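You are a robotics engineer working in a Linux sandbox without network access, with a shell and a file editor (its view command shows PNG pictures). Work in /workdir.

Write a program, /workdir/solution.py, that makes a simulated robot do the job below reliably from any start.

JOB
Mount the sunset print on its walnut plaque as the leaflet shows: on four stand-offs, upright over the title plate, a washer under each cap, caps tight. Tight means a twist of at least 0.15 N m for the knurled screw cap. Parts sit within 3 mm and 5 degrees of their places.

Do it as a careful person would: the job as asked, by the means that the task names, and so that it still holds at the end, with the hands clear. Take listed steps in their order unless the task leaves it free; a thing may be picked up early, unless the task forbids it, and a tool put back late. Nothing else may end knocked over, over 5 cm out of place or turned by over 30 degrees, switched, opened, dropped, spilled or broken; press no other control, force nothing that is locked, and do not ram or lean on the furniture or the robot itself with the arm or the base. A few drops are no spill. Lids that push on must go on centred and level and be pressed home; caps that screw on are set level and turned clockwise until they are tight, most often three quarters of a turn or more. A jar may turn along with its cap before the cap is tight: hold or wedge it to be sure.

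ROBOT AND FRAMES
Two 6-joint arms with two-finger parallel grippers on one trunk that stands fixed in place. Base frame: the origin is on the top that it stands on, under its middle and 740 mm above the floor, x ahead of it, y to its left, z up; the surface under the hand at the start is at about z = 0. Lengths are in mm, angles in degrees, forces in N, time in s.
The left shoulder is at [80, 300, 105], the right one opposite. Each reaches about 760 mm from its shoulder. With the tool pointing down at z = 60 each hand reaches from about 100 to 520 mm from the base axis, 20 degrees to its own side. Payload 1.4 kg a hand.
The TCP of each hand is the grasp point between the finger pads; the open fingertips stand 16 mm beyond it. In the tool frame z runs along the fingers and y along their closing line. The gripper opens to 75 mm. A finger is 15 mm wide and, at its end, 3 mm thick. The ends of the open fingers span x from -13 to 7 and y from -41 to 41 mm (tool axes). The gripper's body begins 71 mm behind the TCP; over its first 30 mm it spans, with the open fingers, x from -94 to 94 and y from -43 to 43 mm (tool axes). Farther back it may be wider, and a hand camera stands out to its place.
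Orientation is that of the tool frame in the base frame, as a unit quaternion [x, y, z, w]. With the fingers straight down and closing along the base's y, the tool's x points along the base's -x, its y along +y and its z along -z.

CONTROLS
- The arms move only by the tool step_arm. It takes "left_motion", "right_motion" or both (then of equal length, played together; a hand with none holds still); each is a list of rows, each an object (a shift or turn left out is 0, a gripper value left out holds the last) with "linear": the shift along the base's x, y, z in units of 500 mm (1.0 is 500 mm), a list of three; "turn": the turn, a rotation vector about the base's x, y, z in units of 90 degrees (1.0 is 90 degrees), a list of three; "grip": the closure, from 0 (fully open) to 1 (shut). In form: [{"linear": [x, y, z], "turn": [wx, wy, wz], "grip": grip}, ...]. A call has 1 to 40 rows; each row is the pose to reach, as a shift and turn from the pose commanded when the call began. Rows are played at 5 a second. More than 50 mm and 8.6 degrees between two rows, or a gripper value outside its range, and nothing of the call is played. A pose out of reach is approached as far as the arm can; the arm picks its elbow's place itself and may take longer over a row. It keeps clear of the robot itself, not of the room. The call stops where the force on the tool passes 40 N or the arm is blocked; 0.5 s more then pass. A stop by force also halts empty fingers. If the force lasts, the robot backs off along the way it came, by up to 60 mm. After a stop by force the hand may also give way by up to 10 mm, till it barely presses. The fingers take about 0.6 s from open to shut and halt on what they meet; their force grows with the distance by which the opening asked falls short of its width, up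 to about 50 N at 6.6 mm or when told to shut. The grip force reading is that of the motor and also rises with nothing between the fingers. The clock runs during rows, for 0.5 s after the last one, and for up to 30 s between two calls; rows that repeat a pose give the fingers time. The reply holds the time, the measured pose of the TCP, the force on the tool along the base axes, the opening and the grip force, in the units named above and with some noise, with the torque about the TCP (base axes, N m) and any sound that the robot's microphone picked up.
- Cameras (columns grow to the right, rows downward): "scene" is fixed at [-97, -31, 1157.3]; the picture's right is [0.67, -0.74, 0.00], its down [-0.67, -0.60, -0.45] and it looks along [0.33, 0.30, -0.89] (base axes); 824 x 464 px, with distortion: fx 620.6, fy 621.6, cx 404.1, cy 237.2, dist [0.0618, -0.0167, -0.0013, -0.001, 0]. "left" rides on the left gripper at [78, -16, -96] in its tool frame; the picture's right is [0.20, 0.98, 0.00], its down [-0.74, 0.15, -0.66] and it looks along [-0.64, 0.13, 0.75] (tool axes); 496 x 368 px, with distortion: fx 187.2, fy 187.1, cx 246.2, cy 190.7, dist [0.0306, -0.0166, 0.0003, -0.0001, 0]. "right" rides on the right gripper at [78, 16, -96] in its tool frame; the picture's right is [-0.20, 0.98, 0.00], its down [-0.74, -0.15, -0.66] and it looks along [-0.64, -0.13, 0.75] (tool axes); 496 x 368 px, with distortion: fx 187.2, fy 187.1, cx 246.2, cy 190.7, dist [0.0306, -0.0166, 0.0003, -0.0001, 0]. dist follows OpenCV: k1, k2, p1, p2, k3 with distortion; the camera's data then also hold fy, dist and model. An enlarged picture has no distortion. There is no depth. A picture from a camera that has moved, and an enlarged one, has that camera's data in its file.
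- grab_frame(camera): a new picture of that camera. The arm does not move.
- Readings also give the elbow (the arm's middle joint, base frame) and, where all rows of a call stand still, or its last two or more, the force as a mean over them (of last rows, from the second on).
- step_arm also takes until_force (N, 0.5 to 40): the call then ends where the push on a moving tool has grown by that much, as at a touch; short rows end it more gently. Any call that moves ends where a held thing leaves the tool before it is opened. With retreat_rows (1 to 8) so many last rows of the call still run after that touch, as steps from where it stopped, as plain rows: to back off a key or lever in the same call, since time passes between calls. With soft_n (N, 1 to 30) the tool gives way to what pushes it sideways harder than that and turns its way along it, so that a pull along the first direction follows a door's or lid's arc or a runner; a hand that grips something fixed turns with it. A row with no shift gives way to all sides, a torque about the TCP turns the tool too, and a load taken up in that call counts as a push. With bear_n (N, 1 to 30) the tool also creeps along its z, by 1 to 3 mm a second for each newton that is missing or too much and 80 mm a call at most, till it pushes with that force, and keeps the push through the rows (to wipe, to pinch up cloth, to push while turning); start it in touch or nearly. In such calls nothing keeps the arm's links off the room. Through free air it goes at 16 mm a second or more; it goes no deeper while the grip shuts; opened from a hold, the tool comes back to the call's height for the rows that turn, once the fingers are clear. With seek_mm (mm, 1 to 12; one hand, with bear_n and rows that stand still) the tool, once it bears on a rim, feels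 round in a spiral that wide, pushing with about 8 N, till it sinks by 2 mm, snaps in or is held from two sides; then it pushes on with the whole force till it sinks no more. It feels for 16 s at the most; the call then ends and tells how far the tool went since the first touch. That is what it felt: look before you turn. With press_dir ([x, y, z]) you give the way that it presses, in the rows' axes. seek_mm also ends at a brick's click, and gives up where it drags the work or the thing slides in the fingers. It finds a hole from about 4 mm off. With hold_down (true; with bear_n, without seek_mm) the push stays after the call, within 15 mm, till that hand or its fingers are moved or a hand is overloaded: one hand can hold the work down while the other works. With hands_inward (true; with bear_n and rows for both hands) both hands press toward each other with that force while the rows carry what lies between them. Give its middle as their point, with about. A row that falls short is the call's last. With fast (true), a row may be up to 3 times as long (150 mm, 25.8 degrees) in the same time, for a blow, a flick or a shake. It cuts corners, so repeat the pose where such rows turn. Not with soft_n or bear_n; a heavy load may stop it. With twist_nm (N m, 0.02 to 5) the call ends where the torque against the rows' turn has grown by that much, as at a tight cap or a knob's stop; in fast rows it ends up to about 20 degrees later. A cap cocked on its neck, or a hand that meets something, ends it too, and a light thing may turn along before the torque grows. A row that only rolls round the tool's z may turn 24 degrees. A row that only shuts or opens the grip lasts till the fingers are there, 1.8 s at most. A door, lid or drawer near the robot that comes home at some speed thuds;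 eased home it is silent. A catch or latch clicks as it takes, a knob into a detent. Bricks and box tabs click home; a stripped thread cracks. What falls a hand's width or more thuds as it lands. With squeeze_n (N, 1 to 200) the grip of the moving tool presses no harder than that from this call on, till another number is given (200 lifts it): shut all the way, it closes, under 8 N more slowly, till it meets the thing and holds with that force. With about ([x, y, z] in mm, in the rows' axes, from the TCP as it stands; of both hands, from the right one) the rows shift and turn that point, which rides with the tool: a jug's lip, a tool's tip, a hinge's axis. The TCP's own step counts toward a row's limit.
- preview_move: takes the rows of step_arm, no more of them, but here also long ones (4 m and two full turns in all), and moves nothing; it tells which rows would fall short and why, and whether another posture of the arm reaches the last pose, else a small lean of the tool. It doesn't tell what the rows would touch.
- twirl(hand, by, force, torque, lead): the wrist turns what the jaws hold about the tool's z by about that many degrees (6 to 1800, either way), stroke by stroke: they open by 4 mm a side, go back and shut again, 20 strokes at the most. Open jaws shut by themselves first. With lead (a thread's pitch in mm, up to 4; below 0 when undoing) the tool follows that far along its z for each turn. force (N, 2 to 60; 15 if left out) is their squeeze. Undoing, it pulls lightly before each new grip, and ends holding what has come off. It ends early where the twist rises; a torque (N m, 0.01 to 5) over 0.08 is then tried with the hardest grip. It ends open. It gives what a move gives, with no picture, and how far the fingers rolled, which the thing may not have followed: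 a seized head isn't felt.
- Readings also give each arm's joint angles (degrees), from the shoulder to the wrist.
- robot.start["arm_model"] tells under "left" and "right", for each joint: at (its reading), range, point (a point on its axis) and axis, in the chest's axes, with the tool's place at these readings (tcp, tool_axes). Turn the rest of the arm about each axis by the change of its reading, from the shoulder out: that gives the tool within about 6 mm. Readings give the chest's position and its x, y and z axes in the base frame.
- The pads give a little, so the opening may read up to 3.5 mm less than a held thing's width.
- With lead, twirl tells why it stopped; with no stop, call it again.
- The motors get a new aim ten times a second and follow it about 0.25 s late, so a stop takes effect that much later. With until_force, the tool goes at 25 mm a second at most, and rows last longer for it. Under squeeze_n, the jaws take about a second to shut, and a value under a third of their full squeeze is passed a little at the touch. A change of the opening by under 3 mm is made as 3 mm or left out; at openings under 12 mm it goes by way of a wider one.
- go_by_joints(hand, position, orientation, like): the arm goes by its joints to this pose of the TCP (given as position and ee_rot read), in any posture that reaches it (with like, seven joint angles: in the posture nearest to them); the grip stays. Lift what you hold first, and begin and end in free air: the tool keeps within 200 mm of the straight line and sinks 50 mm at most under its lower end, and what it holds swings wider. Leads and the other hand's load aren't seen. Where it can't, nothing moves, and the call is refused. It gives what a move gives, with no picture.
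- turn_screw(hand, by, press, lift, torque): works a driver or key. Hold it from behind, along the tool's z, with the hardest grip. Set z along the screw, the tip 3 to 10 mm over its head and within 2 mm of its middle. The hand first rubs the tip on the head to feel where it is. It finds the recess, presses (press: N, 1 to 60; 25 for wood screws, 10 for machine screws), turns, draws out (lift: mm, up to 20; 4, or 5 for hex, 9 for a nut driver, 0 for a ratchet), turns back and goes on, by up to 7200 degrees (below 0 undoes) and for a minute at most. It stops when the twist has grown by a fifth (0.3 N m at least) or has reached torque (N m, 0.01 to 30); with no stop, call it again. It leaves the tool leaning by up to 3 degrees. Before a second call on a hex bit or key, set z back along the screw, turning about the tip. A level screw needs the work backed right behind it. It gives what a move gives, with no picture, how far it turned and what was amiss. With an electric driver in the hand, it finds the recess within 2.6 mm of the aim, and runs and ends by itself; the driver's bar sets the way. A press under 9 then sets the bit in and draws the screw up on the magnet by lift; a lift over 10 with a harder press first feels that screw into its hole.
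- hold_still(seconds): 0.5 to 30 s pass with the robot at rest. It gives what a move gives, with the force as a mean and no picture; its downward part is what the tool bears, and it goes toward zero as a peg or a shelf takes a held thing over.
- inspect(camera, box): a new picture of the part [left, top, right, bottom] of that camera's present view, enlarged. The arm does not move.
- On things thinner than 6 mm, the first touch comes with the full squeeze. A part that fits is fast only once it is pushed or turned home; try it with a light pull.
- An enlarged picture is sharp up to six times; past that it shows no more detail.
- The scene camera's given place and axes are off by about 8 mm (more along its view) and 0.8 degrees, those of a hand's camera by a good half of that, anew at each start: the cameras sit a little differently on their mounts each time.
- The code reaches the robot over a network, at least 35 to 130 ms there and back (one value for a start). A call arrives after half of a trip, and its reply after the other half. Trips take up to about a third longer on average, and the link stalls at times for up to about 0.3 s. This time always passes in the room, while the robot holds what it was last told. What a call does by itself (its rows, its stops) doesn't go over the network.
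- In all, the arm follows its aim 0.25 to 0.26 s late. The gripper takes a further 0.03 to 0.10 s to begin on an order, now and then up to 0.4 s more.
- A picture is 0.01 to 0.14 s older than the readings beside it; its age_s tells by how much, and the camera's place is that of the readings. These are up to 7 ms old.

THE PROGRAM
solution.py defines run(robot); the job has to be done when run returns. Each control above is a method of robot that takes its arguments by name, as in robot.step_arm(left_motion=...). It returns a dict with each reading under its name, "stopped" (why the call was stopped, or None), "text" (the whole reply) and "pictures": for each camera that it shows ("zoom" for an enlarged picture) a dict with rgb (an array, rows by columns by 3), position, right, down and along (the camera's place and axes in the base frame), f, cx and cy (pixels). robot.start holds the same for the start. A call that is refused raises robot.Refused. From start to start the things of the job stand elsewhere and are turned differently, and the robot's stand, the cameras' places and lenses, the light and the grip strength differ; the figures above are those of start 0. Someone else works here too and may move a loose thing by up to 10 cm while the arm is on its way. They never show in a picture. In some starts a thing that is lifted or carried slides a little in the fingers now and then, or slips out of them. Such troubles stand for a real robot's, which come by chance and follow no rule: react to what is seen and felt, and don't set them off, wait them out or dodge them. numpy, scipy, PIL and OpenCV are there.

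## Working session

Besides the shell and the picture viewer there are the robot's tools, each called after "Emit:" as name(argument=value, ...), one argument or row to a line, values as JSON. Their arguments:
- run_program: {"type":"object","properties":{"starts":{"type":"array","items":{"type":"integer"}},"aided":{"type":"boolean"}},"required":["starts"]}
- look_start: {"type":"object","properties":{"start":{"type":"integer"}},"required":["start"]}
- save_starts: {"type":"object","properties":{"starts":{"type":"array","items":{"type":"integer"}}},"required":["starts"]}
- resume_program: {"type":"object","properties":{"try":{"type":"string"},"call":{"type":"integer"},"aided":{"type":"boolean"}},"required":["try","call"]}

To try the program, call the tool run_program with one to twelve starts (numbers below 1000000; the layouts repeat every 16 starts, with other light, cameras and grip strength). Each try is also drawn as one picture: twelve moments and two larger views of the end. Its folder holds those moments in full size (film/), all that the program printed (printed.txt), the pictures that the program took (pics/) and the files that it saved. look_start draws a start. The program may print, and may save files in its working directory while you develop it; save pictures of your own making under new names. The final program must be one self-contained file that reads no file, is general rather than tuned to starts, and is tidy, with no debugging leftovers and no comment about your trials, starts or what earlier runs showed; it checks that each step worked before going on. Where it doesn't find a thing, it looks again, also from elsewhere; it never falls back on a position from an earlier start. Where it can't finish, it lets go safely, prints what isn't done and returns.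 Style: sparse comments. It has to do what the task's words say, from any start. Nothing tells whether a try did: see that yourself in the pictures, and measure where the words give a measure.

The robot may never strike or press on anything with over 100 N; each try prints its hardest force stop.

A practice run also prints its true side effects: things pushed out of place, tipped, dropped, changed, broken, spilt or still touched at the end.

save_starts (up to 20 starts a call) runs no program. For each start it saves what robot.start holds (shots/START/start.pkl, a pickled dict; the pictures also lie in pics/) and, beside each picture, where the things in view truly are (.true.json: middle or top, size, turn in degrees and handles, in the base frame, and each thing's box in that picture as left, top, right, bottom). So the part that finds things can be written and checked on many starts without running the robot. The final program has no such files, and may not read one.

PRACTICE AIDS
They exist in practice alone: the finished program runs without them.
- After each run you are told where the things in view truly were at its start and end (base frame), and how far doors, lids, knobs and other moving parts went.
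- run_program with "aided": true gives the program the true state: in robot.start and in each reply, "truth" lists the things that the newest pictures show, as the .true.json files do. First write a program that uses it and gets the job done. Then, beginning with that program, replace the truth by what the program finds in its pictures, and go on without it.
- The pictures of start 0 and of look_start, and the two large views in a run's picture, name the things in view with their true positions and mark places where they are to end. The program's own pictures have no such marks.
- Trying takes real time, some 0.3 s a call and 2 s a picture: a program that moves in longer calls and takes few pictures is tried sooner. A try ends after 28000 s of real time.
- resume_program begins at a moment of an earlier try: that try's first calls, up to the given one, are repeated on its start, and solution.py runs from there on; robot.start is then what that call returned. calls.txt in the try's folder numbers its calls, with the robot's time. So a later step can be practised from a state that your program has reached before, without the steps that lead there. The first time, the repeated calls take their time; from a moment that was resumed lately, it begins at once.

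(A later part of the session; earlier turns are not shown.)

Emit:
run_program(
  starts=[16,17,19,20,21,23,25,26,27,28,30,31],
)

```text
start 16: the program ran to its end; ended at 1214 s after 725 calls; force stops 0; side effects: none; picture: runs/023_start16/film.png
truly, at the start (base frame, mm): walnut plaque middle [299.0, 420.0, 25.0], turned -91.0 degrees; sunset metal print middle [376.0, 707.0, 41.0], turned -85.0 degrees; stand-off barrel middle [337.0, 209.0, 18.0], turned 7.0 degrees; nylon washer middle [266.0, 227.0, 19.0], turned -169.0 degrees; stand-off barrel middle [471.0, 286.0, 10.0], turned 172.0 degrees; nylon washer middle [277.0, 176.0, 19.0], turned -169.0 degrees; stand-off barrel middle [153.0, 254.0, 10.0], turned -2.0 degrees; nylon washer middle [287.0, 125.0, 19.0], turned -169.0 degrees; stand-off barrel middle [400.0, 12.0, 10.0], turned 48.0 degrees; nylon washer middle [297.0, 74.0, 19.0], turned -169.0 degrees; knurled screw cap middle [164.0, 497.0, 6.0], turned 69.0 degrees; knurled screw cap middle [444.0, 546.0, 6.0], turned -31.0 degrees; knurled screw cap middle [158.0, 77.0, 6.0], turned -35.0 degrees; knurled screw cap middle [490.0, 138.0, 6.0], turned 176.0 degrees; hardware board middle [338.0, 162.0, 10.0], turned -79.0 degrees; window frame middle [463.0, -160.0, 14.0], turned -92.0 degrees
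truly, at the end (base frame, mm): walnut plaque middle [299.0, 420.0, 25.0], turned -91.0 degrees; sunset metal print middle [309.0, 419.0, 40.0], turned -91.0 degrees; nylon washer middle [261.0, 507.0, 42.0], turned 75.0 degrees; nylon washer middle [354.0, 333.0, 42.0], turned -65.0 degrees; nylon washer middle [258.0, 335.0, 42.0], turned -124.0 degrees; stand-off barrel middle [260.0, 506.0, 30.0], turned -46.0 degrees; nylon washer middle [260.0, 506.0, 45.0], turned 172.0 degrees; knurled screw cap middle [164.0, 497.0, 6.0], turned 69.0 degrees; knurled screw cap middle [444.0, 546.0, 6.0], turned -31.0 degrees; knurled screw cap middle [158.0, 77.0, 6.0], turned -35.0 degrees; knurled screw cap middle [490.0, 138.0, 6.0], turned 176.0 degrees; small photo panel middle [283.0, -622.0, 18.0], turned -88.0 degrees; register board middle [298.0, -430.0, 15.0], turned -90.0 degrees; small photo panel middle [283.0, -710.0, 18.0], turned -93.0 degrees; panel rest middle [283.0, -710.0, 9.0], turned -90.0 degrees; small photo panel middle [283.0, -798.0, 18.0], turned -89.0 degrees
Not done: the washers, the caps (no washer can be seen and reached).

start 17: the program ran to its end; ended at 298 s after 190 calls; force stops 0; side effects: none; picture: runs/023_start17/film.png
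truly, at the start (base frame, mm): walnut plaque middle [270.0, 391.0, 25.0], turned -67.0 degrees; sunset metal print middle [385.0, 696.0, 41.0], turned -103.0 degrees; stand-off barrel middle [182.0, 163.0, 10.0], turned 97.0 degrees; nylon washer middle [265.0, 188.0, 19.0], turned -180.0 degrees; stand-off barrel middle [425.0, 186.0, 10.0], turned -90.0 degrees; nylon washer middle [265.0, 136.0, 19.0], turned -180.0 degrees; stand-off barrel middle [351.0, 99.0, 18.0], turned 166.0 degrees; nylon washer middle [265.0, 84.0, 19.0], turned -180.0 degrees; stand-off barrel middle [536.0, 185.0, 10.0], turned -151.0 degrees; nylon washer middle [265.0, 32.0, 19.0], turned -180.0 degrees; knurled screw cap middle [456.0, 332.0, 6.0], turned 3.0 degrees; knurled screw cap middle [197.0, -2.0, 6.0], turned 130.0 degrees; knurled screw cap middle [441.0, 79.0, 6.0], turned -69.0 degrees; knurled screw cap middle [370.0, 23.0, 14.0], turned -89.0 degrees; window frame middle [463.0, -210.0, 14.0], turned -92.0 degrees; transfer card middle [291.0, -205.0, 14.0], turned -87.0 degrees
truly, at the end (base frame, mm): walnut plaque middle [270.0, 391.0, 25.0], turned -67.0 degrees; sunset metal print middle [385.0, 696.0, 41.0], turned -103.0 degrees; stand-off barrel middle [201.0, 455.0, 30.0], turned 11.0 degrees; nylon washer middle [265.0, 188.0, 19.0], turned -180.0 degrees; stand-off barrel middle [425.0, 186.0, 10.0], turned -90.0 degrees; nylon washer middle [265.0, 136.0, 19.0], turned -180.0 degrees; stand-off barrel middle [289.0, 492.0, 30.0], turned 171.0 degrees; nylon washer middle [265.0, 84.0, 19.0], turned -180.0 degrees; stand-off barrel middle [268.0, 297.0, 30.0], turned 46.0 degrees; nylon washer middle [265.0, 32.0, 19.0], turned -180.0 degrees;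 knurled screw cap middle [456.0, 332.0, 6.0], turned 3.0 degrees; knurled screw cap middle [197.0, -2.0, 6.0], turned 130.0 degrees; knurled screw cap middle [441.0, 79.0, 6.0], turned -69.0 degrees; knurled screw cap middle [370.0, 23.0, 14.0], turned -89.0 degrees; small photo panel middle [283.0, -672.0, 18.0], turned -88.0 degrees; register board middle [298.0, -480.0, 15.0], turned -90.0 degrees
Not done: the stand-offs, the print, the washers, the caps (the barrel is not where it was).

start 19: the program ran to its end; ended at 851 s after 558 calls; force stops 0; side effects: so print is still touched; picture: runs/023_start19/film.png
truly, at the start (base frame, mm): walnut plaque middle [188.0, 568.0, 25.0], turned -7.0 degrees; sunset metal print middle [212.0, 795.0, 41.0], turned -89.0 degrees; stand-off barrel middle [318.0, 310.0, 18.0], turned -57.0 degrees; nylon washer middle [253.0, 400.0, 19.0], turned -179.0 degrees; stand-off barrel middle [352.0, 587.0, 10.0], turned -111.0 degrees; nylon washer middle [254.0, 348.0, 19.0], turned -179.0 degrees; stand-off barrel middle [409.0, 171.0, 10.0], turned -129.0 degrees; nylon washer middle [255.0, 296.0, 19.0], turned -179.0 degrees; nylon washer middle [255.0, 244.0, 19.0], turned -179.0 degrees; knurled screw cap middle [407.0, 221.0, 10.0], turned 76.0 degrees; knurled screw cap middle [325.0, 228.0, 14.0], turned -118.0 degrees; knurled screw cap middle [297.0, 171.0, 6.0], turned -65.0 degrees; knurled screw cap middle [167.0, 267.0, 6.0], turned -64.0 degrees; hardware board middle [312.0, 323.0, 10.0], turned -89.0 degrees; leaflet middle [587.0, -330.0, 133.0], turned -90.0 degrees; register board middle [248.0, -330.0, 15.0], turned -90.0 degrees
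truly, at the end (base frame, mm): walnut plaque middle [188.0, 568.0, 25.0], turned -7.0 degrees; sunset metal print middle [57.0, 562.0, 125.0], turned 14.0 degrees; stand-off barrel middle [109.0, 635.0, 30.0], turned -160.0 degrees; nylon washer middle [253.0, 400.0, 19.0], turned -179.0 degrees; stand-off barrel middle [269.0, 519.0, 30.0], turned 68.0 degrees; nylon washer middle [254.0, 348.0, 19.0], turned -179.0 degrees; stand-off barrel middle [280.0, 615.0, 30.0], turned 7.0 degrees; nylon washer middle [255.0, 296.0, 19.0], turned -179.0 degrees; stand-off barrel middle [99.0, 539.0, 30.0], turned -92.0 degrees; nylon washer middle [255.0, 244.0, 19.0], turned -179.0 degrees; knurled screw cap middle [407.0, 221.0, 10.0], turned 76.0 degrees; knurled screw cap middle [325.0, 228.0, 14.0], turned -118.0 degrees; knurled screw cap middle [297.0, 171.0, 6.0], turned -65.0 degrees; knurled screw cap middle [167.0, 267.0, 6.0], turned -64.0 degrees; small photo panel middle [233.0, -522.0, 18.0], turned -88.0 degrees; small photo panel middle [233.0, -610.0, 18.0], turned -93.0 degrees
Not done: the print, the washers, the caps (there is no room to hold the print there).

start 20: the program ran to its end; ended at 679 s after 456 calls; force stops 0; side effects: none; picture: runs/023_start20/film.png
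truly, at the start (base frame, mm): walnut plaque middle [222.0, 14.0, 25.0], turned -100.0 degrees; sunset metal print middle [252.0, 292.0, 41.0], turned -63.0 degrees; stand-off barrel middle [454.0, -143.0, 10.0], turned -46.0 degrees; nylon washer middle [265.0, -212.0, 19.0], turned -180.0 degrees; stand-off barrel middle [198.0, -181.0, 10.0], turned 153.0 degrees; nylon washer middle [265.0, -264.0, 19.0], turned -180.0 degrees; stand-off barrel middle [448.0, -327.0, 10.0], turned -127.0 degrees; nylon washer middle [265.0, -316.0, 19.0], turned -180.0 degrees; nylon washer middle [265.0, -368.0, 19.0], turned -180.0 degrees; knurled screw cap middle [424.0, -80.0, 6.0], turned -139.0 degrees; knurled screw cap middle [340.0, -403.0, 10.0], turned -135.0 degrees; knurled screw cap middle [486.0, -102.0, 6.0], turned 89.0 degrees; knurled screw cap middle [544.0, -375.0, 6.0], turned -48.0 degrees; hardware board middle [323.0, -290.0, 10.0], turned -90.0 degrees; leaflet middle [621.0, -24.0, 133.0], turned -87.0 degrees; window frame middle [463.0, -610.0, 14.0], turned -92.0 degrees
truly, at the end (base frame, mm): walnut plaque middle [223.0, 14.0, 25.0], turned -100.0 degrees; sunset metal print middle [232.0, 13.0, 40.0], turned -100.0 degrees; nylon washer middle [263.0, -81.0, 42.0], turned -101.0 degrees; nylon washer middle [169.0, -64.0, 42.0], turned 103.0 degrees; nylon washer middle [199.0, 105.0, 42.0], turned -174.0 degrees; stand-off barrel middle [264.0, -81.0, 29.0], turned 19.0 degrees; nylon washer middle [294.0, 88.0, 42.0], turned -33.0 degrees; knurled screw cap middle [263.0, -81.0, 49.0], turned -135.0 degrees; knurled screw cap middle [340.0, -404.0, 10.0], turned -136.0 degrees; knurled screw cap middle [486.0, -102.0, 6.0], turned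 89.0 degrees; knurled screw cap middle [544.0, -375.0, 6.0], turned -48.0 degrees; print rest middle [252.0, 292.0, 20.0], turned -66.0 degrees; hardware board middle [323.0, -290.0, 10.0], turned -90.0 degrees; leaflet middle [621.0, -24.0, 133.0], turned -87.0 degrees
ENOUGH caps 456 24 min

start 21: the program ran to its end; ended at 1574 s after 951 calls; force stops 0; side effects: so print is still touched; picture: runs/023_start21/film.png
truly, at the start (base frame, mm): walnut plaque middle [314.0, 430.0, 25.0], turned 10.0 degrees; sunset metal print middle [383.0, 711.0, 41.0], turned -59.0 degrees; stand-off barrel middle [163.0, 257.0, 10.0], turned -54.0 degrees; nylon washer middle [261.0, 235.0, 19.0], turned 178.0 degrees; stand-off barrel middle [460.0, 224.0, 10.0], turned -119.0 degrees; nylon washer middle [259.0, 183.0, 19.0], turned 178.0 degrees; stand-off barrel middle [338.0, 230.0, 18.0], turned -88.0 degrees; nylon washer middle [257.0, 131.0, 19.0], turned 178.0 degrees; stand-off barrel middle [383.0, 9.0, 10.0], turned -125.0 degrees; nylon washer middle [256.0, 79.0, 19.0], turned 178.0 degrees; knurled screw cap middle [459.0, 139.0, 6.0], turned -180.0 degrees; knurled screw cap middle [179.0, 178.0, 6.0], turned 98.0 degrees; knurled screw cap middle [152.0, 51.0, 6.0], turned -61.0 degrees; knurled screw cap middle [325.0, 6.0, 6.0], turned 14.0 degrees; window frame middle [463.0, -210.0, 14.0], turned -92.0 degrees; transfer card middle [291.0, -205.0, 14.0], turned -87.0 degrees
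truly, at the end (base frame, mm): walnut plaque middle [319.0, 422.0, 25.0], turned 11.0 degrees; sunset metal print middle [319.0, 435.0, 77.0], turned 11.0 degrees; stand-off barrel middle [224.0, 461.0, 30.0], turned -125.0 degrees; nylon washer middle [261.0, 235.0, 19.0], turned 178.0 degrees; stand-off barrel middle [241.0, 367.0, 30.0], turned 31.0 degrees; nylon washer middle [259.0, 183.0, 19.0], turned 178.0 degrees; stand-off barrel middle [410.0, 400.0, 30.0], turned -86.0 degrees; nylon washer middle [257.0, 131.0, 19.0], turned 178.0 degrees; stand-off barrel middle [391.0, 494.0, 30.0], turned 117.0 degrees; nylon washer middle [256.0, 79.0, 19.0], turned 178.0 degrees; knurled screw cap middle [459.0, 139.0, 6.0], turned -180.0 degrees; knurled screw cap middle [179.0, 178.0, 6.0], turned 98.0 degrees; knurled screw cap middle [152.0, 51.0, 6.0], turned -61.0 degrees; knurled screw cap middle [325.0, 6.0, 6.0], turned 14.0 degrees; hardware board middle [316.0, 155.0, 10.0], turned -92.0 degrees; leaflet middle [618.0, 335.0, 133.0], turned -92.0 degrees
ENOUGH real time is up 951 42 min

start 23: the program ran to its end; ended at 1209 s after 581 calls; force stops 0; side effects: so print is still touched; picture: runs/023_start23/film.png
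truly, at the start (base frame, mm): walnut plaque middle [288.0, 215.0, 25.0], turned -170.0 degrees; sunset metal print middle [309.0, 486.0, 41.0], turned -58.0 degrees; stand-off barrel middle [314.0, -146.0, 18.0], turned 0.0 degrees; nylon washer middle [166.0, -50.0, 19.0], turned -155.0 degrees; stand-off barrel middle [463.0, 17.0, 10.0], turned 77.0 degrees; nylon washer middle [188.0, -97.0, 19.0], turned -155.0 degrees; stand-off barrel middle [107.0, 154.0, 10.0], turned 12.0 degrees; nylon washer middle [210.0, -144.0, 19.0], turned -155.0 degrees; stand-off barrel middle [358.0, -264.0, 10.0], turned 136.0 degrees; nylon washer middle [231.0, -192.0, 19.0], turned -155.0 degrees; knurled screw cap middle [412.0, -5.0, 6.0], turned -74.0 degrees; knurled screw cap middle [357.0, -176.0, 10.0], turned 136.0 degrees; knurled screw cap middle [213.0, -261.0, 6.0], turned 32.0 degrees; knurled screw cap middle [508.0, -99.0, 6.0], turned 92.0 degrees; window frame middle [463.0, -410.0, 14.0], turned -92.0 degrees; transfer card middle [291.0, -405.0, 14.0], turned -87.0 degrees
truly, at the end (base frame, mm): walnut plaque middle [298.0, 226.0, 25.0], turned -171.0 degrees; sunset metal print middle [304.0, 212.0, 79.0], turned -171.0 degrees; stand-off barrel middle [208.0, 251.0, 30.0], turned -121.0 degrees; nylon washer middle [166.0, -50.0, 19.0], turned -155.0 degrees; stand-off barrel middle [222.0, 157.0, 30.0], turned -104.0 degrees; nylon washer middle [188.0, -97.0, 19.0], turned -155.0 degrees; stand-off barrel middle [377.0, 277.0, 30.0], turned -81.0 degrees; nylon washer middle [210.0, -144.0, 19.0], turned -155.0 degrees; stand-off barrel middle [391.0, 183.0, 30.0], turned -142.0 degrees; nylon washer middle [231.0, -192.0, 19.0], turned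 -155.0 degrees; knurled screw cap middle [412.0, -5.0, 6.0], turned -74.0 degrees; knurled screw cap middle [357.0, -176.0, 10.0], turned 136.0 degrees; knurled screw cap middle [213.0, -261.0, 6.0], turned 32.0 degrees; knurled screw cap middle [508.0, -99.0, 6.0], turned 92.0 degrees; print rest middle [307.0, 485.0, 20.0], turned -61.0 degrees; leaflet middle [619.0, 198.0, 133.0], turned -92.0 degrees
ENOUGH real time is up 581 42 min

start 25: the program ran to its end; ended at 522 s after 296 calls; force stops 0; side effects: none; picture: runs/023_start25/film.png
truly, at the start (base frame, mm): walnut plaque middle [271.0, 398.0, 25.0], turned 110.0 degrees; sunset metal print middle [281.0, 694.0, 41.0], turned -81.0 degrees; stand-off barrel middle [516.0, 125.0, 10.0], turned -94.0 degrees; nylon washer middle [265.0, 188.0, 19.0], turned 180.0 degrees; stand-off barrel middle [132.0, 94.0, 10.0], turned 178.0 degrees; nylon washer middle [265.0, 136.0, 19.0], turned 180.0 degrees; stand-off barrel middle [459.0, 312.0, 10.0], turned -41.0 degrees; nylon washer middle [265.0, 84.0, 19.0], turned 180.0 degrees; stand-off barrel middle [202.0, 209.0, 10.0], turned -14.0 degrees; nylon washer middle [265.0, 32.0, 19.0], turned 180.0 degrees; knurled screw cap middle [469.0, 219.0, 6.0], turned 57.0 degrees; knurled screw cap middle [460.0, 102.0, 6.0], turned -69.0 degrees; knurled screw cap middle [160.0, -16.0, 6.0], turned -146.0 degrees; knurled screw cap middle [317.0, -2.0, 11.0], turned 95.0 degrees; window frame middle [463.0, -210.0, 14.0], turned -92.0 degrees; transfer card middle [291.0, -205.0, 14.0], turned -87.0 degrees
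truly, at the end (base frame, mm): walnut plaque middle [270.0, 398.0, 25.0], turned 110.0 degrees; sunset metal print middle [217.0, 711.0, 30.0], turned -178.0 degrees; stand-off barrel middle [337.0, 331.0, 30.0], turned 96.0 degrees; nylon washer middle [265.0, 188.0, 19.0], turned 180.0 degrees; stand-off barrel middle [278.0, 492.0, 30.0], turned 148.0 degrees; nylon washer middle [265.0, 136.0, 19.0], turned 180.0 degrees; stand-off barrel middle [247.0, 298.0, 30.0], turned 19.0 degrees; nylon washer middle [265.0, 84.0, 19.0], turned 180.0 degrees; stand-off barrel middle [188.0, 459.0, 30.0], turned -112.0 degrees; nylon washer middle [265.0, 32.0, 19.0], turned 180.0 degrees; knurled screw cap middle [469.0, 219.0, 6.0], turned 57.0 degrees; knurled screw cap middle [460.0, 102.0, 6.0], turned -69.0 degrees; knurled screw cap middle [160.0, -16.0, 6.0], turned -146.0 degrees; knurled screw cap middle [317.0, -2.0, 11.0], turned 95.0 degrees; register board middle [298.0, -480.0, 15.0], turned -90.0 degrees; small photo panel middle [283.0, -672.0, 18.0], turned -88.0 degrees
Not done: the print, the washers, the caps (the print cannot be grasped where it lies).

start 26: the program ran to its end; ended at 280 s after 175 calls; force stops 0; side effects: none; picture: runs/023_start26/film.png
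truly, at the start (base frame, mm): walnut plaque middle [316.0, 379.0, 25.0], turned -89.0 degrees; sunset metal print middle [418.0, 680.0, 41.0], turned -68.0 degrees; nylon washer middle [328.0, 185.0, 19.0], turned 163.0 degrees; stand-off barrel middle [152.0, 407.0, 10.0], turned 135.0 degrees; nylon washer middle [313.0, 135.0, 19.0], turned 163.0 degrees; stand-off barrel middle [396.0, 156.0, 18.0], turned 47.0 degrees; stand-off barrel middle [450.0, 20.0, 10.0], turned -114.0 degrees; nylon washer middle [283.0, 36.0, 19.0], turned 163.0 degrees; knurled screw cap middle [496.0, 321.0, 6.0], turned -138.0 degrees; knurled screw cap middle [120.0, 111.0, 6.0], turned 72.0 degrees; knurled screw cap middle [208.0, 93.0, 6.0], turned -108.0 degrees; knurled screw cap middle [459.0, 256.0, 6.0], turned 59.0 degrees; window frame middle [463.0, -210.0, 14.0], turned -92.0 degrees; transfer card middle [291.0, -205.0, 14.0], turned -87.0 degrees; hardware board middle [361.0, 94.0, 10.0], turned -107.0 degrees; register board middle [298.0, -480.0, 15.0], turned -90.0 degrees
truly, at the end (base frame, mm): walnut plaque middle [316.0, 379.0, 25.0], turned -89.0 degrees; sunset metal print middle [418.0, 680.0, 41.0], turned -68.0 degrees; stand-off barrel middle [374.0, 294.0, 30.0], turned -60.0 degrees; nylon washer middle [328.0, 185.0, 19.0], turned 163.0 degrees; stand-off barrel middle [278.0, 293.0, 30.0], turned -150.0 degrees; nylon washer middle [313.0, 135.0, 19.0], turned 163.0 degrees; nylon washer middle [298.0, 86.0, 19.0], turned 163.0 degrees; stand-off barrel middle [450.0, 20.0, 10.0], turned -114.0 degrees; nylon washer middle [283.0, 36.0, 19.0], turned 163.0 degrees; knurled screw cap middle [496.0, 321.0, 6.0], turned -138.0 degrees; knurled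 screw cap middle [120.0, 111.0, 6.0], turned 72.0 degrees; knurled screw cap middle [459.0, 256.0, 6.0], turned 59.0 degrees; register board middle [298.0, -480.0, 15.0], turned -90.0 degrees; small photo panel middle [283.0, -672.0, 18.0], turned -88.0 degrees; small photo panel middle [283.0, -760.0, 18.0], turned -93.0 degrees; panel rest middle [283.0, -760.0, 9.0], turned -90.0 degrees
Not done: the stand-offs, the print, the washers, the caps (the barrel is not where it was).

start 27: the program ran to its end; ended at 1233 s after 674 calls; force stops 0; side effects: so print is still touched; picture: runs/023_start27/film.png
truly, at the start (base frame, mm): walnut plaque middle [285.0, 409.0, 25.0], turned 88.0 degrees; sunset metal print middle [353.0, 668.0, 41.0], turned -109.0 degrees; stand-off barrel middle [413.0, 516.0, 10.0], turned -30.0 degrees; nylon washer middle [256.0, 203.0, 19.0], turned -178.0 degrees; stand-off barrel middle [366.0, 119.0, 18.0], turned -99.0 degrees; nylon washer middle [257.0, 151.0, 19.0], turned -178.0 degrees; stand-off barrel middle [543.0, 75.0, 10.0], turned -11.0 degrees; nylon washer middle [259.0, 99.0, 19.0], turned -178.0 degrees; stand-off barrel middle [494.0, 45.0, 10.0], turned -138.0 degrees; nylon washer middle [261.0, 47.0, 19.0], turned -178.0 degrees; knurled screw cap middle [329.0, 24.0, 14.0], turned -52.0 degrees; knurled screw cap middle [448.0, 42.0, 6.0], turned 63.0 degrees; knurled screw cap middle [407.0, 194.0, 10.0], turned 106.0 degrees; knurled screw cap middle [122.0, 217.0, 6.0], turned 140.0 degrees; window frame middle [463.0, -210.0, 14.0], turned -92.0 degrees; transfer card middle [291.0, -205.0, 14.0], turned -87.0 degrees
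truly, at the end (base frame, mm): walnut plaque middle [280.0, 418.0, 25.0], turned 88.0 degrees; sunset metal print middle [273.0, 418.0, 67.0], turned 88.0 degrees; stand-off barrel middle [220.0, 335.0, 30.0], turned 76.0 degrees; nylon washer middle [256.0, 203.0, 19.0], turned -178.0 degrees; stand-off barrel middle [227.0, 506.0, 30.0], turned -84.0 degrees; nylon washer middle [257.0, 151.0, 19.0], turned -178.0 degrees; stand-off barrel middle [323.0, 502.0, 30.0], turned 78.0 degrees; nylon washer middle [259.0, 99.0, 19.0], turned -178.0 degrees; stand-off barrel middle [316.0, 330.0, 30.0], turned -123.0 degrees; nylon washer middle [261.0, 47.0, 19.0], turned -178.0 degrees; knurled screw cap middle [329.0, 24.0, 14.0], turned -52.0 degrees; knurled screw cap middle [448.0, 42.0, 6.0], turned 63.0 degrees; knurled screw cap middle [407.0, 194.0, 10.0], turned 106.0 degrees; knurled screw cap middle [122.0, 217.0, 6.0], turned 140.0 degrees; print rest middle [353.0, 667.0, 20.0], turned -112.0 degrees; register board middle [298.0, -480.0, 15.0], turned -90.0 degrees
ENOUGH real time is up 674 42 min

start 28: the program ran to its end; ended at 1357 s after 616 calls; force stops 0; side effects: so print is still touched; picture: runs/023_start28/film.png
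truly, at the start (base frame, mm): walnut plaque middle [277.0, 417.0, 25.0], turned -90.0 degrees; sunset metal print middle [227.0, 706.0, 41.0], turned -60.0 degrees; stand-off barrel middle [413.0, 264.0, 10.0], turned -103.0 degrees; nylon washer middle [244.0, 182.0, 19.0], turned -174.0 degrees; stand-off barrel middle [322.0, 70.0, 18.0], turned -1.0 degrees; nylon washer middle [250.0, 131.0, 19.0], turned -174.0 degrees; stand-off barrel middle [165.0, 186.0, 10.0], turned 107.0 degrees; nylon washer middle [255.0, 79.0, 19.0], turned -174.0 degrees; stand-off barrel middle [432.0, 362.0, 10.0], turned 135.0 degrees; nylon washer middle [261.0, 27.0, 19.0], turned -174.0 degrees; knurled screw cap middle [519.0, 53.0, 6.0], turned 151.0 degrees; knurled screw cap middle [333.0, 114.0, 14.0], turned -85.0 degrees; knurled screw cap middle [457.0, 171.0, 6.0], turned 58.0 degrees; knurled screw cap middle [371.0, 23.0, 14.0], turned -108.0 degrees; window frame middle [463.0, -210.0, 14.0], turned -92.0 degrees; transfer card middle [291.0, -205.0, 14.0], turned -87.0 degrees
truly, at the end (base frame, mm): walnut plaque middle [275.0, 424.0, 25.0], turned -90.0 degrees; sunset metal print middle [289.0, 425.0, 75.0], turned -89.0 degrees; stand-off barrel middle [236.0, 510.0, 30.0], turned 134.0 degrees; nylon washer middle [244.0, 182.0, 19.0], turned -174.0 degrees; nylon washer middle [250.0, 131.0, 19.0], turned -174.0 degrees; stand-off barrel middle [331.0, 339.0, 30.0], turned -170.0 degrees; nylon washer middle [255.0, 79.0, 19.0], turned -174.0 degrees; stand-off barrel middle [236.0, 338.0, 30.0], turned -66.0 degrees; nylon washer middle [261.0, 27.0, 19.0], turned -174.0 degrees; knurled screw cap middle [519.0, 53.0, 6.0], turned 151.0 degrees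; knurled screw cap middle [333.0, 114.0, 14.0], turned -85.0 degrees; knurled screw cap middle [457.0, 171.0, 6.0], turned 58.0 degrees; register board middle [298.0, -480.0, 15.0], turned -90.0 degrees; small photo panel middle [283.0, -672.0, 18.0], turned -88.0 degrees; small photo panel middle [283.0, -760.0, 18.0], turned -93.0 degrees; panel rest middle [283.0, -760.0, 9.0], turned -90.0 degrees
ENOUGH real time is up 616 42 min

start 30: the program ran to its end; ended at 1080 s after 606 calls; force stops 0; side effects: none; picture: runs/023_start30/film.png
truly, at the start (base frame, mm): walnut plaque middle [303.0, 537.0, 25.0], turned -172.0 degrees; sunset metal print middle [280.0, 812.0, 41.0], turned -73.0 degrees; stand-off barrel middle [410.0, 381.0, 10.0], turned 150.0 degrees; nylon washer middle [206.0, 336.0, 19.0], turned 179.0 degrees; stand-off barrel middle [248.0, 233.0, 18.0], turned 158.0 degrees; nylon washer middle [205.0, 284.0, 19.0], turned 179.0 degrees; stand-off barrel middle [413.0, 251.0, 10.0], turned 117.0 degrees; stand-off barrel middle [72.0, 103.0, 10.0], turned -164.0 degrees; knurled screw cap middle [413.0, 169.0, 6.0], turned -74.0 degrees; knurled screw cap middle [343.0, 387.0, 6.0], turned 87.0 degrees; hardware board middle [262.0, 257.0, 10.0], turned -91.0 degrees; leaflet middle [587.0, -330.0, 133.0], turned -90.0 degrees; register board middle [248.0, -330.0, 15.0], turned -90.0 degrees; leaflet middle [578.0, 462.0, 133.0], turned -89.0 degrees; window frame middle [413.0, -60.0, 14.0], turned -92.0 degrees; small photo panel middle [233.0, -522.0, 18.0], turned -88.0 degrees
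truly, at the end (base frame, mm): walnut plaque middle [304.0, 537.0, 25.0], turned -172.0 degrees; sunset metal print middle [288.0, 813.0, 41.0], turned -150.0 degrees; stand-off barrel middle [396.0, 493.0, 30.0], turned -94.0 degrees; nylon washer middle [206.0, 336.0, 19.0], turned 179.0 degrees; stand-off barrel middle [226.0, 469.0, 30.0], turned 143.0 degrees; nylon washer middle [205.0, 284.0, 19.0], turned 179.0 degrees; stand-off barrel middle [213.0, 565.0, 30.0], turned 95.0 degrees; nylon washer middle [204.0, 232.0, 19.0], turned 179.0 degrees; stand-off barrel middle [383.0, 589.0, 30.0], turned -24.0 degrees; knurled screw cap middle [413.0, 169.0, 6.0], turned -74.0 degrees; knurled screw cap middle [305.0, 93.0, 6.0], turned 105.0 degrees; small photo panel middle [233.0, -610.0, 18.0], turned -93.0 degrees; small photo panel middle [233.0, -522.0, 18.0], turned -88.0 degrees; panel rest middle [233.0, -610.0, 9.0], turned -90.0 degrees; small photo panel middle [233.0, -698.0, 18.0], turned -89.0 degrees; register board middle [248.0, -330.0, 15.0], turned -90.0 degrees
Not done: the print, the washers, the caps (the plaque is not where it was).

start 31: the program ran to its end; ended at 1129 s after 742 calls; force stops 0; side effects: none; picture: runs/023_start31/film.png
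truly, at the start (base frame, mm): walnut plaque middle [293.0, 110.0, 25.0], turned -80.0 degrees; sunset metal print middle [245.0, 374.0, 41.0], turned -83.0 degrees; stand-off barrel middle [157.0, -189.0, 10.0], turned 10.0 degrees; nylon washer middle [270.0, -109.0, 19.0], turned -180.0 degrees; stand-off barrel middle [402.0, -257.0, 18.0], turned 71.0 degrees; nylon washer middle [270.0, -161.0, 19.0], turned -180.0 degrees; stand-off barrel middle [450.0, -72.0, 10.0], turned -29.0 degrees; nylon washer middle [270.0, -213.0, 19.0], turned -180.0 degrees; stand-off barrel middle [442.0, -26.0, 10.0], turned -40.0 degrees; nylon washer middle [270.0, -265.0, 19.0], turned -180.0 degrees; knurled screw cap middle [459.0, -132.0, 6.0], turned -14.0 degrees; knurled screw cap middle [474.0, -234.0, 6.0], turned -124.0 degrees; knurled screw cap middle [246.0, -354.0, 6.0], turned -64.0 degrees; knurled screw cap middle [199.0, -192.0, 6.0], turned 104.0 degrees; hardware board middle [328.0, -187.0, 10.0], turned -90.0 degrees; window frame middle [463.0, -510.0, 14.0], turned -92.0 degrees
truly, at the end (base frame, mm): walnut plaque middle [293.0, 111.0, 25.0], turned -80.0 degrees; sunset metal print middle [302.0, 113.0, 40.0], turned -80.0 degrees; stand-off barrel middle [333.0, 205.0, 30.0], turned -111.0 degrees; nylon washer middle [333.0, 206.0, 42.0], turned 68.0 degrees; stand-off barrel middle [238.0, 189.0, 30.0], turned -22.0 degrees; nylon washer middle [363.0, 36.0, 42.0], turned -116.0 degrees; stand-off barrel middle [268.0, 19.0, 30.0], turned 107.0 degrees; nylon washer middle [238.0, 189.0, 42.0], turned 34.0 degrees; stand-off barrel middle [364.0, 36.0, 30.0], turned -18.0 degrees; nylon washer middle [269.0, 20.0, 42.0], turned -38.0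 degrees; knurled screw cap middle [459.0, -132.0, 6.0], turned -14.0 degrees; knurled screw cap middle [474.0, -234.0, 6.0], turned -124.0 degrees; knurled screw cap middle [269.0, 19.0, 50.0], turned 153.0 degrees; knurled screw cap middle [199.0, -192.0, 6.0], turned 104.0 degrees; hardware board middle [328.0, -187.0, 10.0], turned -90.0 degrees; print rest middle [246.0, 372.0, 20.0], turned -86.0 degrees
ENOUGH real time is up 742 42 min
```

```bash
cd /workdir; for s in 16 17 19 20 21 23 25 26 27 28 30 31; do echo "--- $s: $(grep '^==' runs/023_start$s/dbg.txt | awk '{printf "%s@%s(%s) ",$2,$4,$8}') $(tail -1 runs/023_start$s/dbg.txt)"; grep SETBACK runs/023_start$s/dbg.txt | sed 's/SETBACK //' | cut -c1-110 | uniq -c; done
```

```text
--- 16: Survey@0(0.0) Hardware@25(0.9) Mounting@132(4.3) Hardware@307(16.3)  END 725 33.2 min cpu 63
      1 the washer is not on its stud ['step', 'check', 'missing']
      3 the washer does not go on the stud ['step', 'seat']
      7 no washer can be seen and reached ['step', 'pick']
--- 17: Survey@0(0.0) Hardware@27(0.9)  END 190 7.2 min cpu 57
     11 the barrel is not where it was ['step', 'pick', 'examine']
--- 19: Survey@0(0.0) Hardware@28(1.0) Mounting@210(6.2)  END 558 18.5 min cpu 106
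      1 the barrel is not where it was ['step', 'pick', 'examine']
      3 the held print is not to be seen ['step', 'hang', 'measure']
      1 the print is not where it was ['step', 'lay_back', 'confirm']
      1 the print is not to be seen ['step', 'find']
      1 the print is not where it was ['step', 'lay_back', 'confirm']
      1 the print is not to be seen ['step', 'find']
      3 the held print is not to be seen ['step', 'hang', 'measure']
      1 there is no room to hold the print there ['step', 'lay_back', 'poses']
--- 20: Survey@0(0.0) Hardware@21(0.7) Mounting@125(4.4) Hardware@203(7.9) Caps@306(12.1)  END 456 24.2 min cpu 29
--- 21: Survey@0(0.0) Hardware@43(1.2) Mounting@166(4.9)  END 951 42.0 min cpu 66
      6 the print does not go on the studs ['step', 'hang']
--- 23: Survey@0(0.0) Hardware@23(0.9) Mounting@160(5.6)  END 581 42.0 min cpu 41
      1 the print does not go on the studs ['step', 'hang']
--- 25: Survey@0(0.0) Hardware@43(1.1) Mounting@167(4.9)  END 296 11.7 min cpu 71
      1 the print is not where it was ['step', 'take', 'confirm']
      1 a pose is out of reach ['step', 'lay_back', 'draw_back', 'slide']
      3 there is no room to hold the print there ['step', 'hang', 'poses']
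      3 the fingers missed the print ['step', 'take']
      3 the print cannot be grasped where it lies ['step', 'take', 'plan']
--- 26: Survey@0(0.0) Hardware@25(0.9)  END 175 6.4 min cpu 38
     11 the barrel is not where it was ['step', 'pick', 'examine']
--- 27: Survey@0(0.0) Hardware@33(1.0) Mounting@153(4.6)  END 674 42.0 min cpu 67
      1 the fingers missed the print ['step', 'take']
--- 28: Survey@0(0.0) Hardware@28(1.0) Mounting@134(4.3)  END 616 42.0 min cpu 47
      1 the barrel is not where it was ['step', 'pick', 'examine']
      3 the plaque is not where it was ['step', 'hang', 'measure', 'overview']
--- 30: Survey@0(0.0) Hardware@23(0.9) Mounting@152(5.3)  END 606 27.0 min cpu 67
      1 the barrel is not where it was ['step', 'pick', 'examine']
      1 stopped in row 5 (left hand): the held thing left the tool; the commanded pose is now the measured one ['step'
      3 no clear path ['step', 'hang', 'carry', 'travel']
      3 the plaque is not where it was ['step', 'hang', 'measure', 'overview']
      1 the print does not go on the studs ['step', 'hang']
      4 the plaque is not where it was ['step', 'hang', 'measure', 'overview']
--- 31: Survey@0(0.0) Hardware@23(0.8) Mounting@164(5.7) Hardware@212(7.8) Caps@679(36.7)  END 742 42.0 min cpu 32
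      1 the barrel is not where it was ['step', 'pick', 'examine']
      3 the washer does not go on the stud ['step', 'seat']
```

```bash
cd /workdir && grep -A48 "== Mounting" runs/023_start21/dbg.txt | cut -c1-170 | sed 's/np.float64//g'; echo; grep -c "gave up" runs/023_start*/dbg.txt | tr '\n' ' '
```

```text
== Mounting call 166 cpu 11 real 4.9
print plan ('l', 1, -28, -15, -1.0) None 1.8 3.9 3.4 3.4
  print seen [((0.94), 187), ((0.72), 69)] [-0.91 -0.31  0.    0.    0.   -0.02]
  shut 0.8 51/35 tilt 14.0 [ 0.25  0.85  4.42  0.69 -0.16 -0.03] [ 0.   0.5 -1.3]
      sheet 0.0 1.00 202 [ 0.71  1.56 -1.12 -1.14 -0.01 -0.07]
    sheet [-1.2   1.58  0.03 -0.55 -0.85 -0.29] vis 0.95
    plaque [None, ((0.7), 121)]
      sheet 0.0 0.77 125 [-1.83  0.96  0.34  0.1   0.2  -0.32]
    sheet [-2.76  2.65 -0.04 -0.44 -0.54 -0.47] vis 0.71
    plaque [((0.86), 70), ((0.67), 131)]
      sheet 0.0 0.84 157 [-1.23 -1.26  3.75  0.3   0.45  0.1 ]
    sheet [-3.33  2.9   0.13 -0.07 -0.27 -0.37] vis 0.88
    off [[0.2, 0.6, 7.7], [-0.9, 0.5, 5.9]] [-12.13  29.28 103.48  72.3   70.51 -27.7 ]
    plaque [((0.88), 77), ((0.7), 130)]
      sheet 0.0 0.86 165 [-0.75 -0.63  3.6   0.64 -0.09 -0.01]
    sheet [-3.44  2.84  0.27  0.54 -0.5  -0.42] vis 0.88
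  dip [[0.2, 0.7, 0.4], [0.2, 1.3, 5.2]] [ 0.41  1.6   0.38 -0.38 -0.67  1.2 ] [-1.2 -2.2  3.5]
    plaque [((0.86), 71), ((0.69), 133)]
      sheet 0.0 0.83 151 [-0.2  -0.15 -0.03 -1.01 -0.34 -0.12]
    sheet [-3.52  3.14  0.36 -0.45 -0.65 -0.56] vis 0.86
    off [[0.8, -0.6, 9.3], [1.5, -1.4, 2.3]] [-12.03  26.95 104.18  70.52  69.31 -26.39]
    plaque [((0.86), 72), ((0.73), 142)]
      sheet 0.0 0.83 151 [-0.36  0.04  0.81 -0.17 -0.06 -0.01]
    sheet [-3.58  3.42  0.42 -0.63 -0.7  -0.6 ] vis 0.87
    off [[0.2, -0.1, 10.1], [0.1, -0.2, 4.2]] [-12.07  27.09 104.13  70.92  69.5  -26.2 ]
    plaque [((0.9), 82), ((0.75), 136)]
      sheet 0.0 0.84 156 [-0.53 -1.17  3.02  0.56  0.29  0.07]
    sheet [-3.59  2.7   0.52 -0.04 -0.59 -0.46] vis 0.87
  dip [[-0.9, -0.2, -5.8], [-0.8, -0.4, -0.7]] [ 0.21  1.03  0.4  -0.38 -0.2   0.95] [-0.4  0.4  0.7]
    plaque [((0.81), 72), ((0.67), 131)]
      sheet 0.0 0.84 157 [-0.8  -0.4   1.6  -0.12  0.14  0.16]
    sheet [-3.71  2.83  0.6  -0.11 -0.5  -0.29] vis 0.88
    off [[-0.2, 0.4, 8.5], [-0.8, -0.6, 5.1]] [-12.66  30.49 102.99  73.4   71.22 -30.  ]
    plaque [((0.88), 83), ((0.66), 119)]
      sheet 0.0 0.90 172 [-0.24 -0.38  1.93  0.34 -0.02 -0.06]
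    sheet [-3.63  2.71  0.67  0.21 -0.6  -0.38] vis 0.88
  dip [[-0.8, -0.2, -5.2], [-0.6, -1.2, -1.3]] [-0.04  0.87 -0.29 -0.57 -0.27  0.51] [-2.4  1.2  2. ]
    plaque [None, ((0.67), 128)]
      sheet 0.0 0.78 120 [ 1.43 -1.31 -1.93 -0.66 -0.33  0.16]
    sheet [-2.98  1.55  0.53 -0.47 -0.84 -0.21] vis 0.88
    off [[1.2, -0.3, 10.7], [1.4, 0.3, 3.4]] [-11.87  28.28 104.2   69.81  70.62 -26.79]
    plaque [None, ((0.66), 127)]
      sheet 0.0 0.83 153 [-0.02  0.05 -0.23 -0.13 -0.14  0.08]
    sheet [-2.99  1.63  0.54 -0.62 -0.96 -0.14] vis 0.88
    off [[0.3, 0.3, 8.0], [0.2, 0.1, 3.7]] [-11.83  29.89 103.    71.8   70.6  -28.  ]
    plaque [((0.8), 37), ((0.66), 122)]
      sheet 0.0 0.89 170 [-0.67 -0.55  3.13  1.18  0.43 -0.03]
    sheet [-3.62  2.07  0.64  0.59 -0.66 -0.25] vis 0.88
  dip [[2.9, 4.8, 3.4], [2.6, 6.6, 5.2]] [ 0.3   1.15 -0.22 -0.66 -1.56  0.07] [-2.1  2.   1.6]

runs/023_start16/dbg.txt:0 runs/023_start17/dbg.txt:0 runs/023_start19/dbg.txt:0 runs/023_start20/dbg.txt:0 runs/023_start21/dbg.txt:0 runs/023_start23/dbg.txt:2 runs/023_start25/dbg.txt:0 runs/023_start26/dbg.txt:0 runs/023_start27/dbg.txt:10 runs/023_start28/dbg.txt:6 runs/023_start30/dbg.txt:0 runs/023_start31/dbg.txt:0 
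```

```bash
cd /workdir && grep -A44 "== Mounting" runs/023_start23/dbg.txt | cut -c1-170 | sed 's/np.float64//g' | grep -v "^      sheet"
```

```text
== Mounting call 160 cpu 12 real 5.6
print plan ('l', 1, 55, 0, 1.0) None 0.6 4.7 4.7 4.7
  print seen [((0.96), 186), ((0.98), 87)] [-0.75  0.29  0.    0.    0.   -0.07]
  shut 0.5 56/42 tilt 30.0 [ 4.15  9.7  19.2   3.04 -2.22 -0.4 ] [-1.1  1.9  0.5]
    sheet [-0.2   5.31  0.05 -0.34 -0.29 -1.95] vis 0.95
    plaque [((0.79), 63), ((0.81), 154)]
    sheet [ 1.65  3.74  0.14  0.43 -0.09 -1.67] vis 0.84
    line_up gave up [[1.73 1.59 0.69]
 [0.55 1.96 7.74]]
    plaque [((0.97), 98), ((0.86), 114)]
    sheet [ 0.7   3.69  0.16  0.4   0.04 -1.68] vis 0.91
    off [[1.2, 1.5, 0.7], [-0.0, 0.7, 8.5]] [ 25.04  21.43 108.54  75.   -63.79  30.6 ]
    plaque [((0.99), 98), ((0.89), 116)]
    sheet [ 1.35  3.64  0.16  0.45 -0.   -1.72] vis 0.91
    off [[-1.2, 0.4, 2.5], [-0.6, -0.7, 8.8]] [ 24.52  21.2  107.85  74.97 -63.11  29.2 ]
    plaque [((0.96), 94), ((0.85), 110)]
    sheet [ 1.61  3.8   0.18  0.44 -0.01 -1.76] vis 0.90
    off [[-0.9, -1.3, 3.3], [0.1, -1.2, 9.5]] [ 24.17  20.19 108.01  74.02 -62.61  27.2 ]
    plaque [((0.97), 98), ((0.85), 111)]
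    sheet [ 1.69  3.9   0.21  0.51 -0.06 -1.77] vis 0.90
    off [[-0.5, -0.9, 4.0], [0.9, -0.2, 10.5]] [ 25.2   21.9  107.38  75.69 -63.61  30.1 ]
    plaque [((0.98), 110), ((0.83), 111)]
    sheet [ 1.8   4.    0.27  0.87  0.12 -1.78] vis 0.94
  dip [[-1.3, 0.0, -0.6], [-1.3, -0.4, -5.7]] [ 0.26  1.37 -0.83  1.16  0.55  0.1 ] [-2.1 -2.7  0.4]
    plaque [None, ((0.86), 112)]
    sheet [ 1.48  2.98  0.21  0.42  0.28 -1.98] vis 0.90
    off [[-0.5, -0.6, 4.4], [1.2, 0.9, 9.8]] [ 24.51  20.98 107.42  74.52 -62.69  27.8 ]
    plaque [((0.97), 95), ((0.84), 109)]
    sheet [ 1.77  3.56  0.25  0.2   0.33 -2.13] vis 0.91
    off [[0.5, 0.5, 0.0], [-0.8, -1.2, 7.0]] [ 24.45  21.31 107.82  74.51 -62.97  28.81]
    plaque [((0.98), 98), ((0.86), 112)]
    sheet [ 1.85  3.75  0.29  0.38  0.12 -2.14] vis 0.91
    off [[-1.9, -2.1, 4.1], [-0.5, -0.7, 9.8]] [ 25.22  21.74 107.4   75.37 -63.28  29.51]
    plaque [((0.97), 95), ((0.86), 111)]
```

```bash
cd /workdir && f(){ sed -n '/== Mounting/,$p' runs/023_start$1/dbg.txt | sed 's/np.float64//g' | grep -v "^      sheet" | cut -c1-150 | head -$2; echo; }; f 19 32; f 25 22; f 30 16; f 27 8
```

```text
== Mounting call 210 cpu 12 real 6.2
print plan ('l', 2, 0, 0, 1.0) 270.0 0.0 1.5 inf 75.5
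  print seen [((0.88), 44), ((0.98), 140)] [ 2.14  0.32  0.    0.    0.   -0.21]
  shut 0.4 50/39 tilt 18.0 [ 1.11  1.69  7.45  1.08 -0.76  0.1 ] [-0.3  0.  -1.1]
    sheet [0. 0. 0. 0. 0. 0.] vis 0.27
    sheet [0. 0. 0. 0. 0. 0.] vis 0.27
  print seen [((0.9), 43), ((0.97), 142)] [0.71 5.91 0.   0.   0.   0.85]
  laid back [0.71 5.91 0.   0.   0.   0.85]
print plan ('l', 2, 0, 0, 1.0) 270.0 0.0 1.6 inf 75.9
  print seen [((0.92), 44), ((0.97), 138)] [0.01 0.13 0.   0.   0.   0.01]
  shut 0.4 50/35 tilt 18.0 [ 2.1   1.06  8.48  1.86 -0.89 -0.13] [ 0.2 -0.8  2.4]
    sheet [0. 0. 0. 0. 0. 0.] vis 0.28
    sheet [0. 0. 0. 0. 0. 0.] vis 0.27
  print seen [((0.9), 45), ((0.97), 142)] [-0.61  6.02  0.    0.    0.    0.55]
  laid back [-0.61  6.02  0.    0.    0.    0.55]
print plan ('l', 2, 0, 0, 1.0) 270.0 0.0 1.7 inf 76.0
  print seen [((0.9), 46), ((0.98), 141)] [-0.    0.16  0.    0.    0.   -0.  ]
  shut 0.4 50/35 tilt 18.0 [ 1.74  2.37  8.78  1.64 -1.06  0.17] [-0.1  2.3 -1.4]
    sheet [0. 0. 0. 0. 0. 0.] vis 0.30
    sheet [0. 0. 0. 0. 0. 0.] vis 0.28
  print seen [((0.9), 43), ((0.97), 142)] [ 0.7   3.39  0.    0.    0.   -0.83]
  laid back [ 0.7   3.39  0.    0.    0.   -0.83]
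print plan ('l', 1, -55, 45, 1.0) 315.0 1.4 7.1 inf 65.2
  print seen [((1.0), 31), ((0.9), 120)] [ 0.02 -0.27  0.    0.    0.    0.01]
  shut 0.6 50/35 tilt 30.0 [ 7.99  4.12 22.38  3.14 -0.77 -1.21] [0.6 0.  0.7]
    sheet [0. 0. 0. 0. 0. 0.] vis 0.17
    sheet [0. 0. 0. 0. 0. 0.] vis 0.40
  print seen [((0.93), 56), ((0.91), 120)] [ 4.01  5.16  0.    0.    0.   -1.18]
  laid back [ 4.01  5.16  0.    0.    0.   -1.18]
print plan ('l', 1, -55, 15, -1.0) None 2.2 24.7 9.9 9.9
  print seen [None, ((0.81), 91)] [0.12 0.26 0.   0.   0.   0.02]
  shut 0.2 50/38 tilt 24.0 [ 2.69  4.74 16.17  3.4  -0.26 -0.38] [ 1.7 -0.3 -1.7]

== Mounting call 167 cpu 11 real 4.9
print plan ('l', 1, -28, 45, 1.0) 270.0 1.0 2.8 inf 26.4
  print seen [None, None] [0. 0. 0. 0. 0. 0.]
SETBACK the print is not where it was ['step', 'take', 'confirm']
print plan ('l', 2, 20, 30, -1.0) 195.0 1.9 8.0 inf 16.7
  print seen [((0.94), 104), ((0.89), 99)] [-0.31 -0.93  0.    0.    0.   -0.07]
  shut 0.7 59/46 tilt 30.0 [-1.25  5.34 18.24  3.12  1.84 -1.46] [-1.3 -0.9  0.4]
    sheet [0. 0. 0. 0. 0. 0.] vis 0.59
    sheet [-9.18  5.69 -0.23  1.43 -1.28 -4.97] vis 0.81
SETBACK a pose is out of reach ['step', 'lay_back', 'draw_back', 'slide']
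print plan ('l', 2, 20, 45, 1.0) None 0.9 3.3 9.4 9.4
  print seen [((0.64), 101), ((0.77), 69)] [1.58 5.12 0.   0.   0.   0.51]
  shut 0.4 60/41 tilt 18.0 [ 3.32  1.17 12.7   2.16 -1.07 -0.72] [-1.3 -1.1 -0.3]
    sheet [ 3.25  5.32 -0.12  1.72 -0.32 -0.61] vis 0.91
SETBACK there is no room to hold the print there ['step', 'hang', 'poses']
SETBACK there is no room to hold the print there ['step', 'hang', 'poses']
SETBACK there is no room to hold the print there ['step', 'hang', 'poses']
    sheet [ 3.46  5.65 -0.15  1.61 -0.28 -0.79] vis 0.86
  print seen [((0.69), 113), ((0.73), 68)] [ 1.27 10.89  0.    0.    0.    2.12]
  laid back [ 1.27 10.89  0.    0.    0.    2.12]
print plan ('l', 2, 20, 60, 1.0) None 1.5 9.7 5.2 5.2
  print seen [((0.61), 89), ((0.79), 64)] [-0.03  0.03  0.    0.    0.    0.05]

== Mounting call 152 cpu 15 real 5.3
print plan ('l', 2, 0, -15, 1.0) None 0.1 3.5 3.2 3.2
  print seen [((0.98), 206), ((0.98), 131)] [ 1.64 -0.05  0.    0.    0.   -0.25]
  shut 0.5 51/38 tilt 24.0 [-1.25  6.28 19.84  2.38 -0.88  0.77] [ 0.4 -0.7  0.1]
    sheet [-9.15 -2.15 -0.16 -0.2  -0.97  0.51] vis 0.90
SETBACK no clear path ['step', 'hang', 'carry', 'travel']
SETBACK no clear path ['step', 'hang', 'carry', 'travel']
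SETBACK no clear path ['step', 'hang', 'carry', 'travel']
    sheet [-8.69 -1.21 -0.33  0.54 -1.09  0.48] vis 0.93
  print seen [((0.99), 208), ((0.82), 107)] [ 1.45 -0.14  0.    0.    0.    0.26]
  laid back [ 1.45 -0.14  0.    0.    0.    0.26]
print plan ('l', 2, 0, 0, 1.0) None 0.0 2.0 3.1 3.1
  print seen [((1.0), 209), ((0.77), 108)] [-0.03 -0.02  0.    0.    0.    0.01]
  shut 0.2 51/36 tilt 14.0 [-0.28  1.85  3.47  0.88 -0.25  0.23] [-0.5 -0.5  0. ]
    sheet [-0.58 -1.27 -0.31  0.44 -0.55 -0.67] vis 0.92
    plaque [None, ((0.71), 224)]

== Mounting call 153 cpu 12 real 4.6
print plan ('l', 2, 20, -30, 1.0) 210.0 0.4 6.3 inf 26.8
  print seen [((0.66), 120), ((0.95), 135)] [-0.71  0.04  0.    0.    0.    0.02]
  shut 0.5 55/42 tilt 30.0 [ 3.8   9.99 22.69  6.14 -1.46 -0.2 ] [ 0.2 -0.2 -0.5]
    sheet [-6.08 -1.07 -0.    0.11 -0.83 -0.32] vis 0.89
    sheet [-6.5   0.27 -0.01  1.27 -0.97 -0.24] vis 0.93
  print seen [((0.83), 161), ((0.89), 125)] [ 1.62 -0.23  0.    0.    0.   -0.47]
  laid back [ 1.62 -0.23  0.    0.    0.   -0.47]
```

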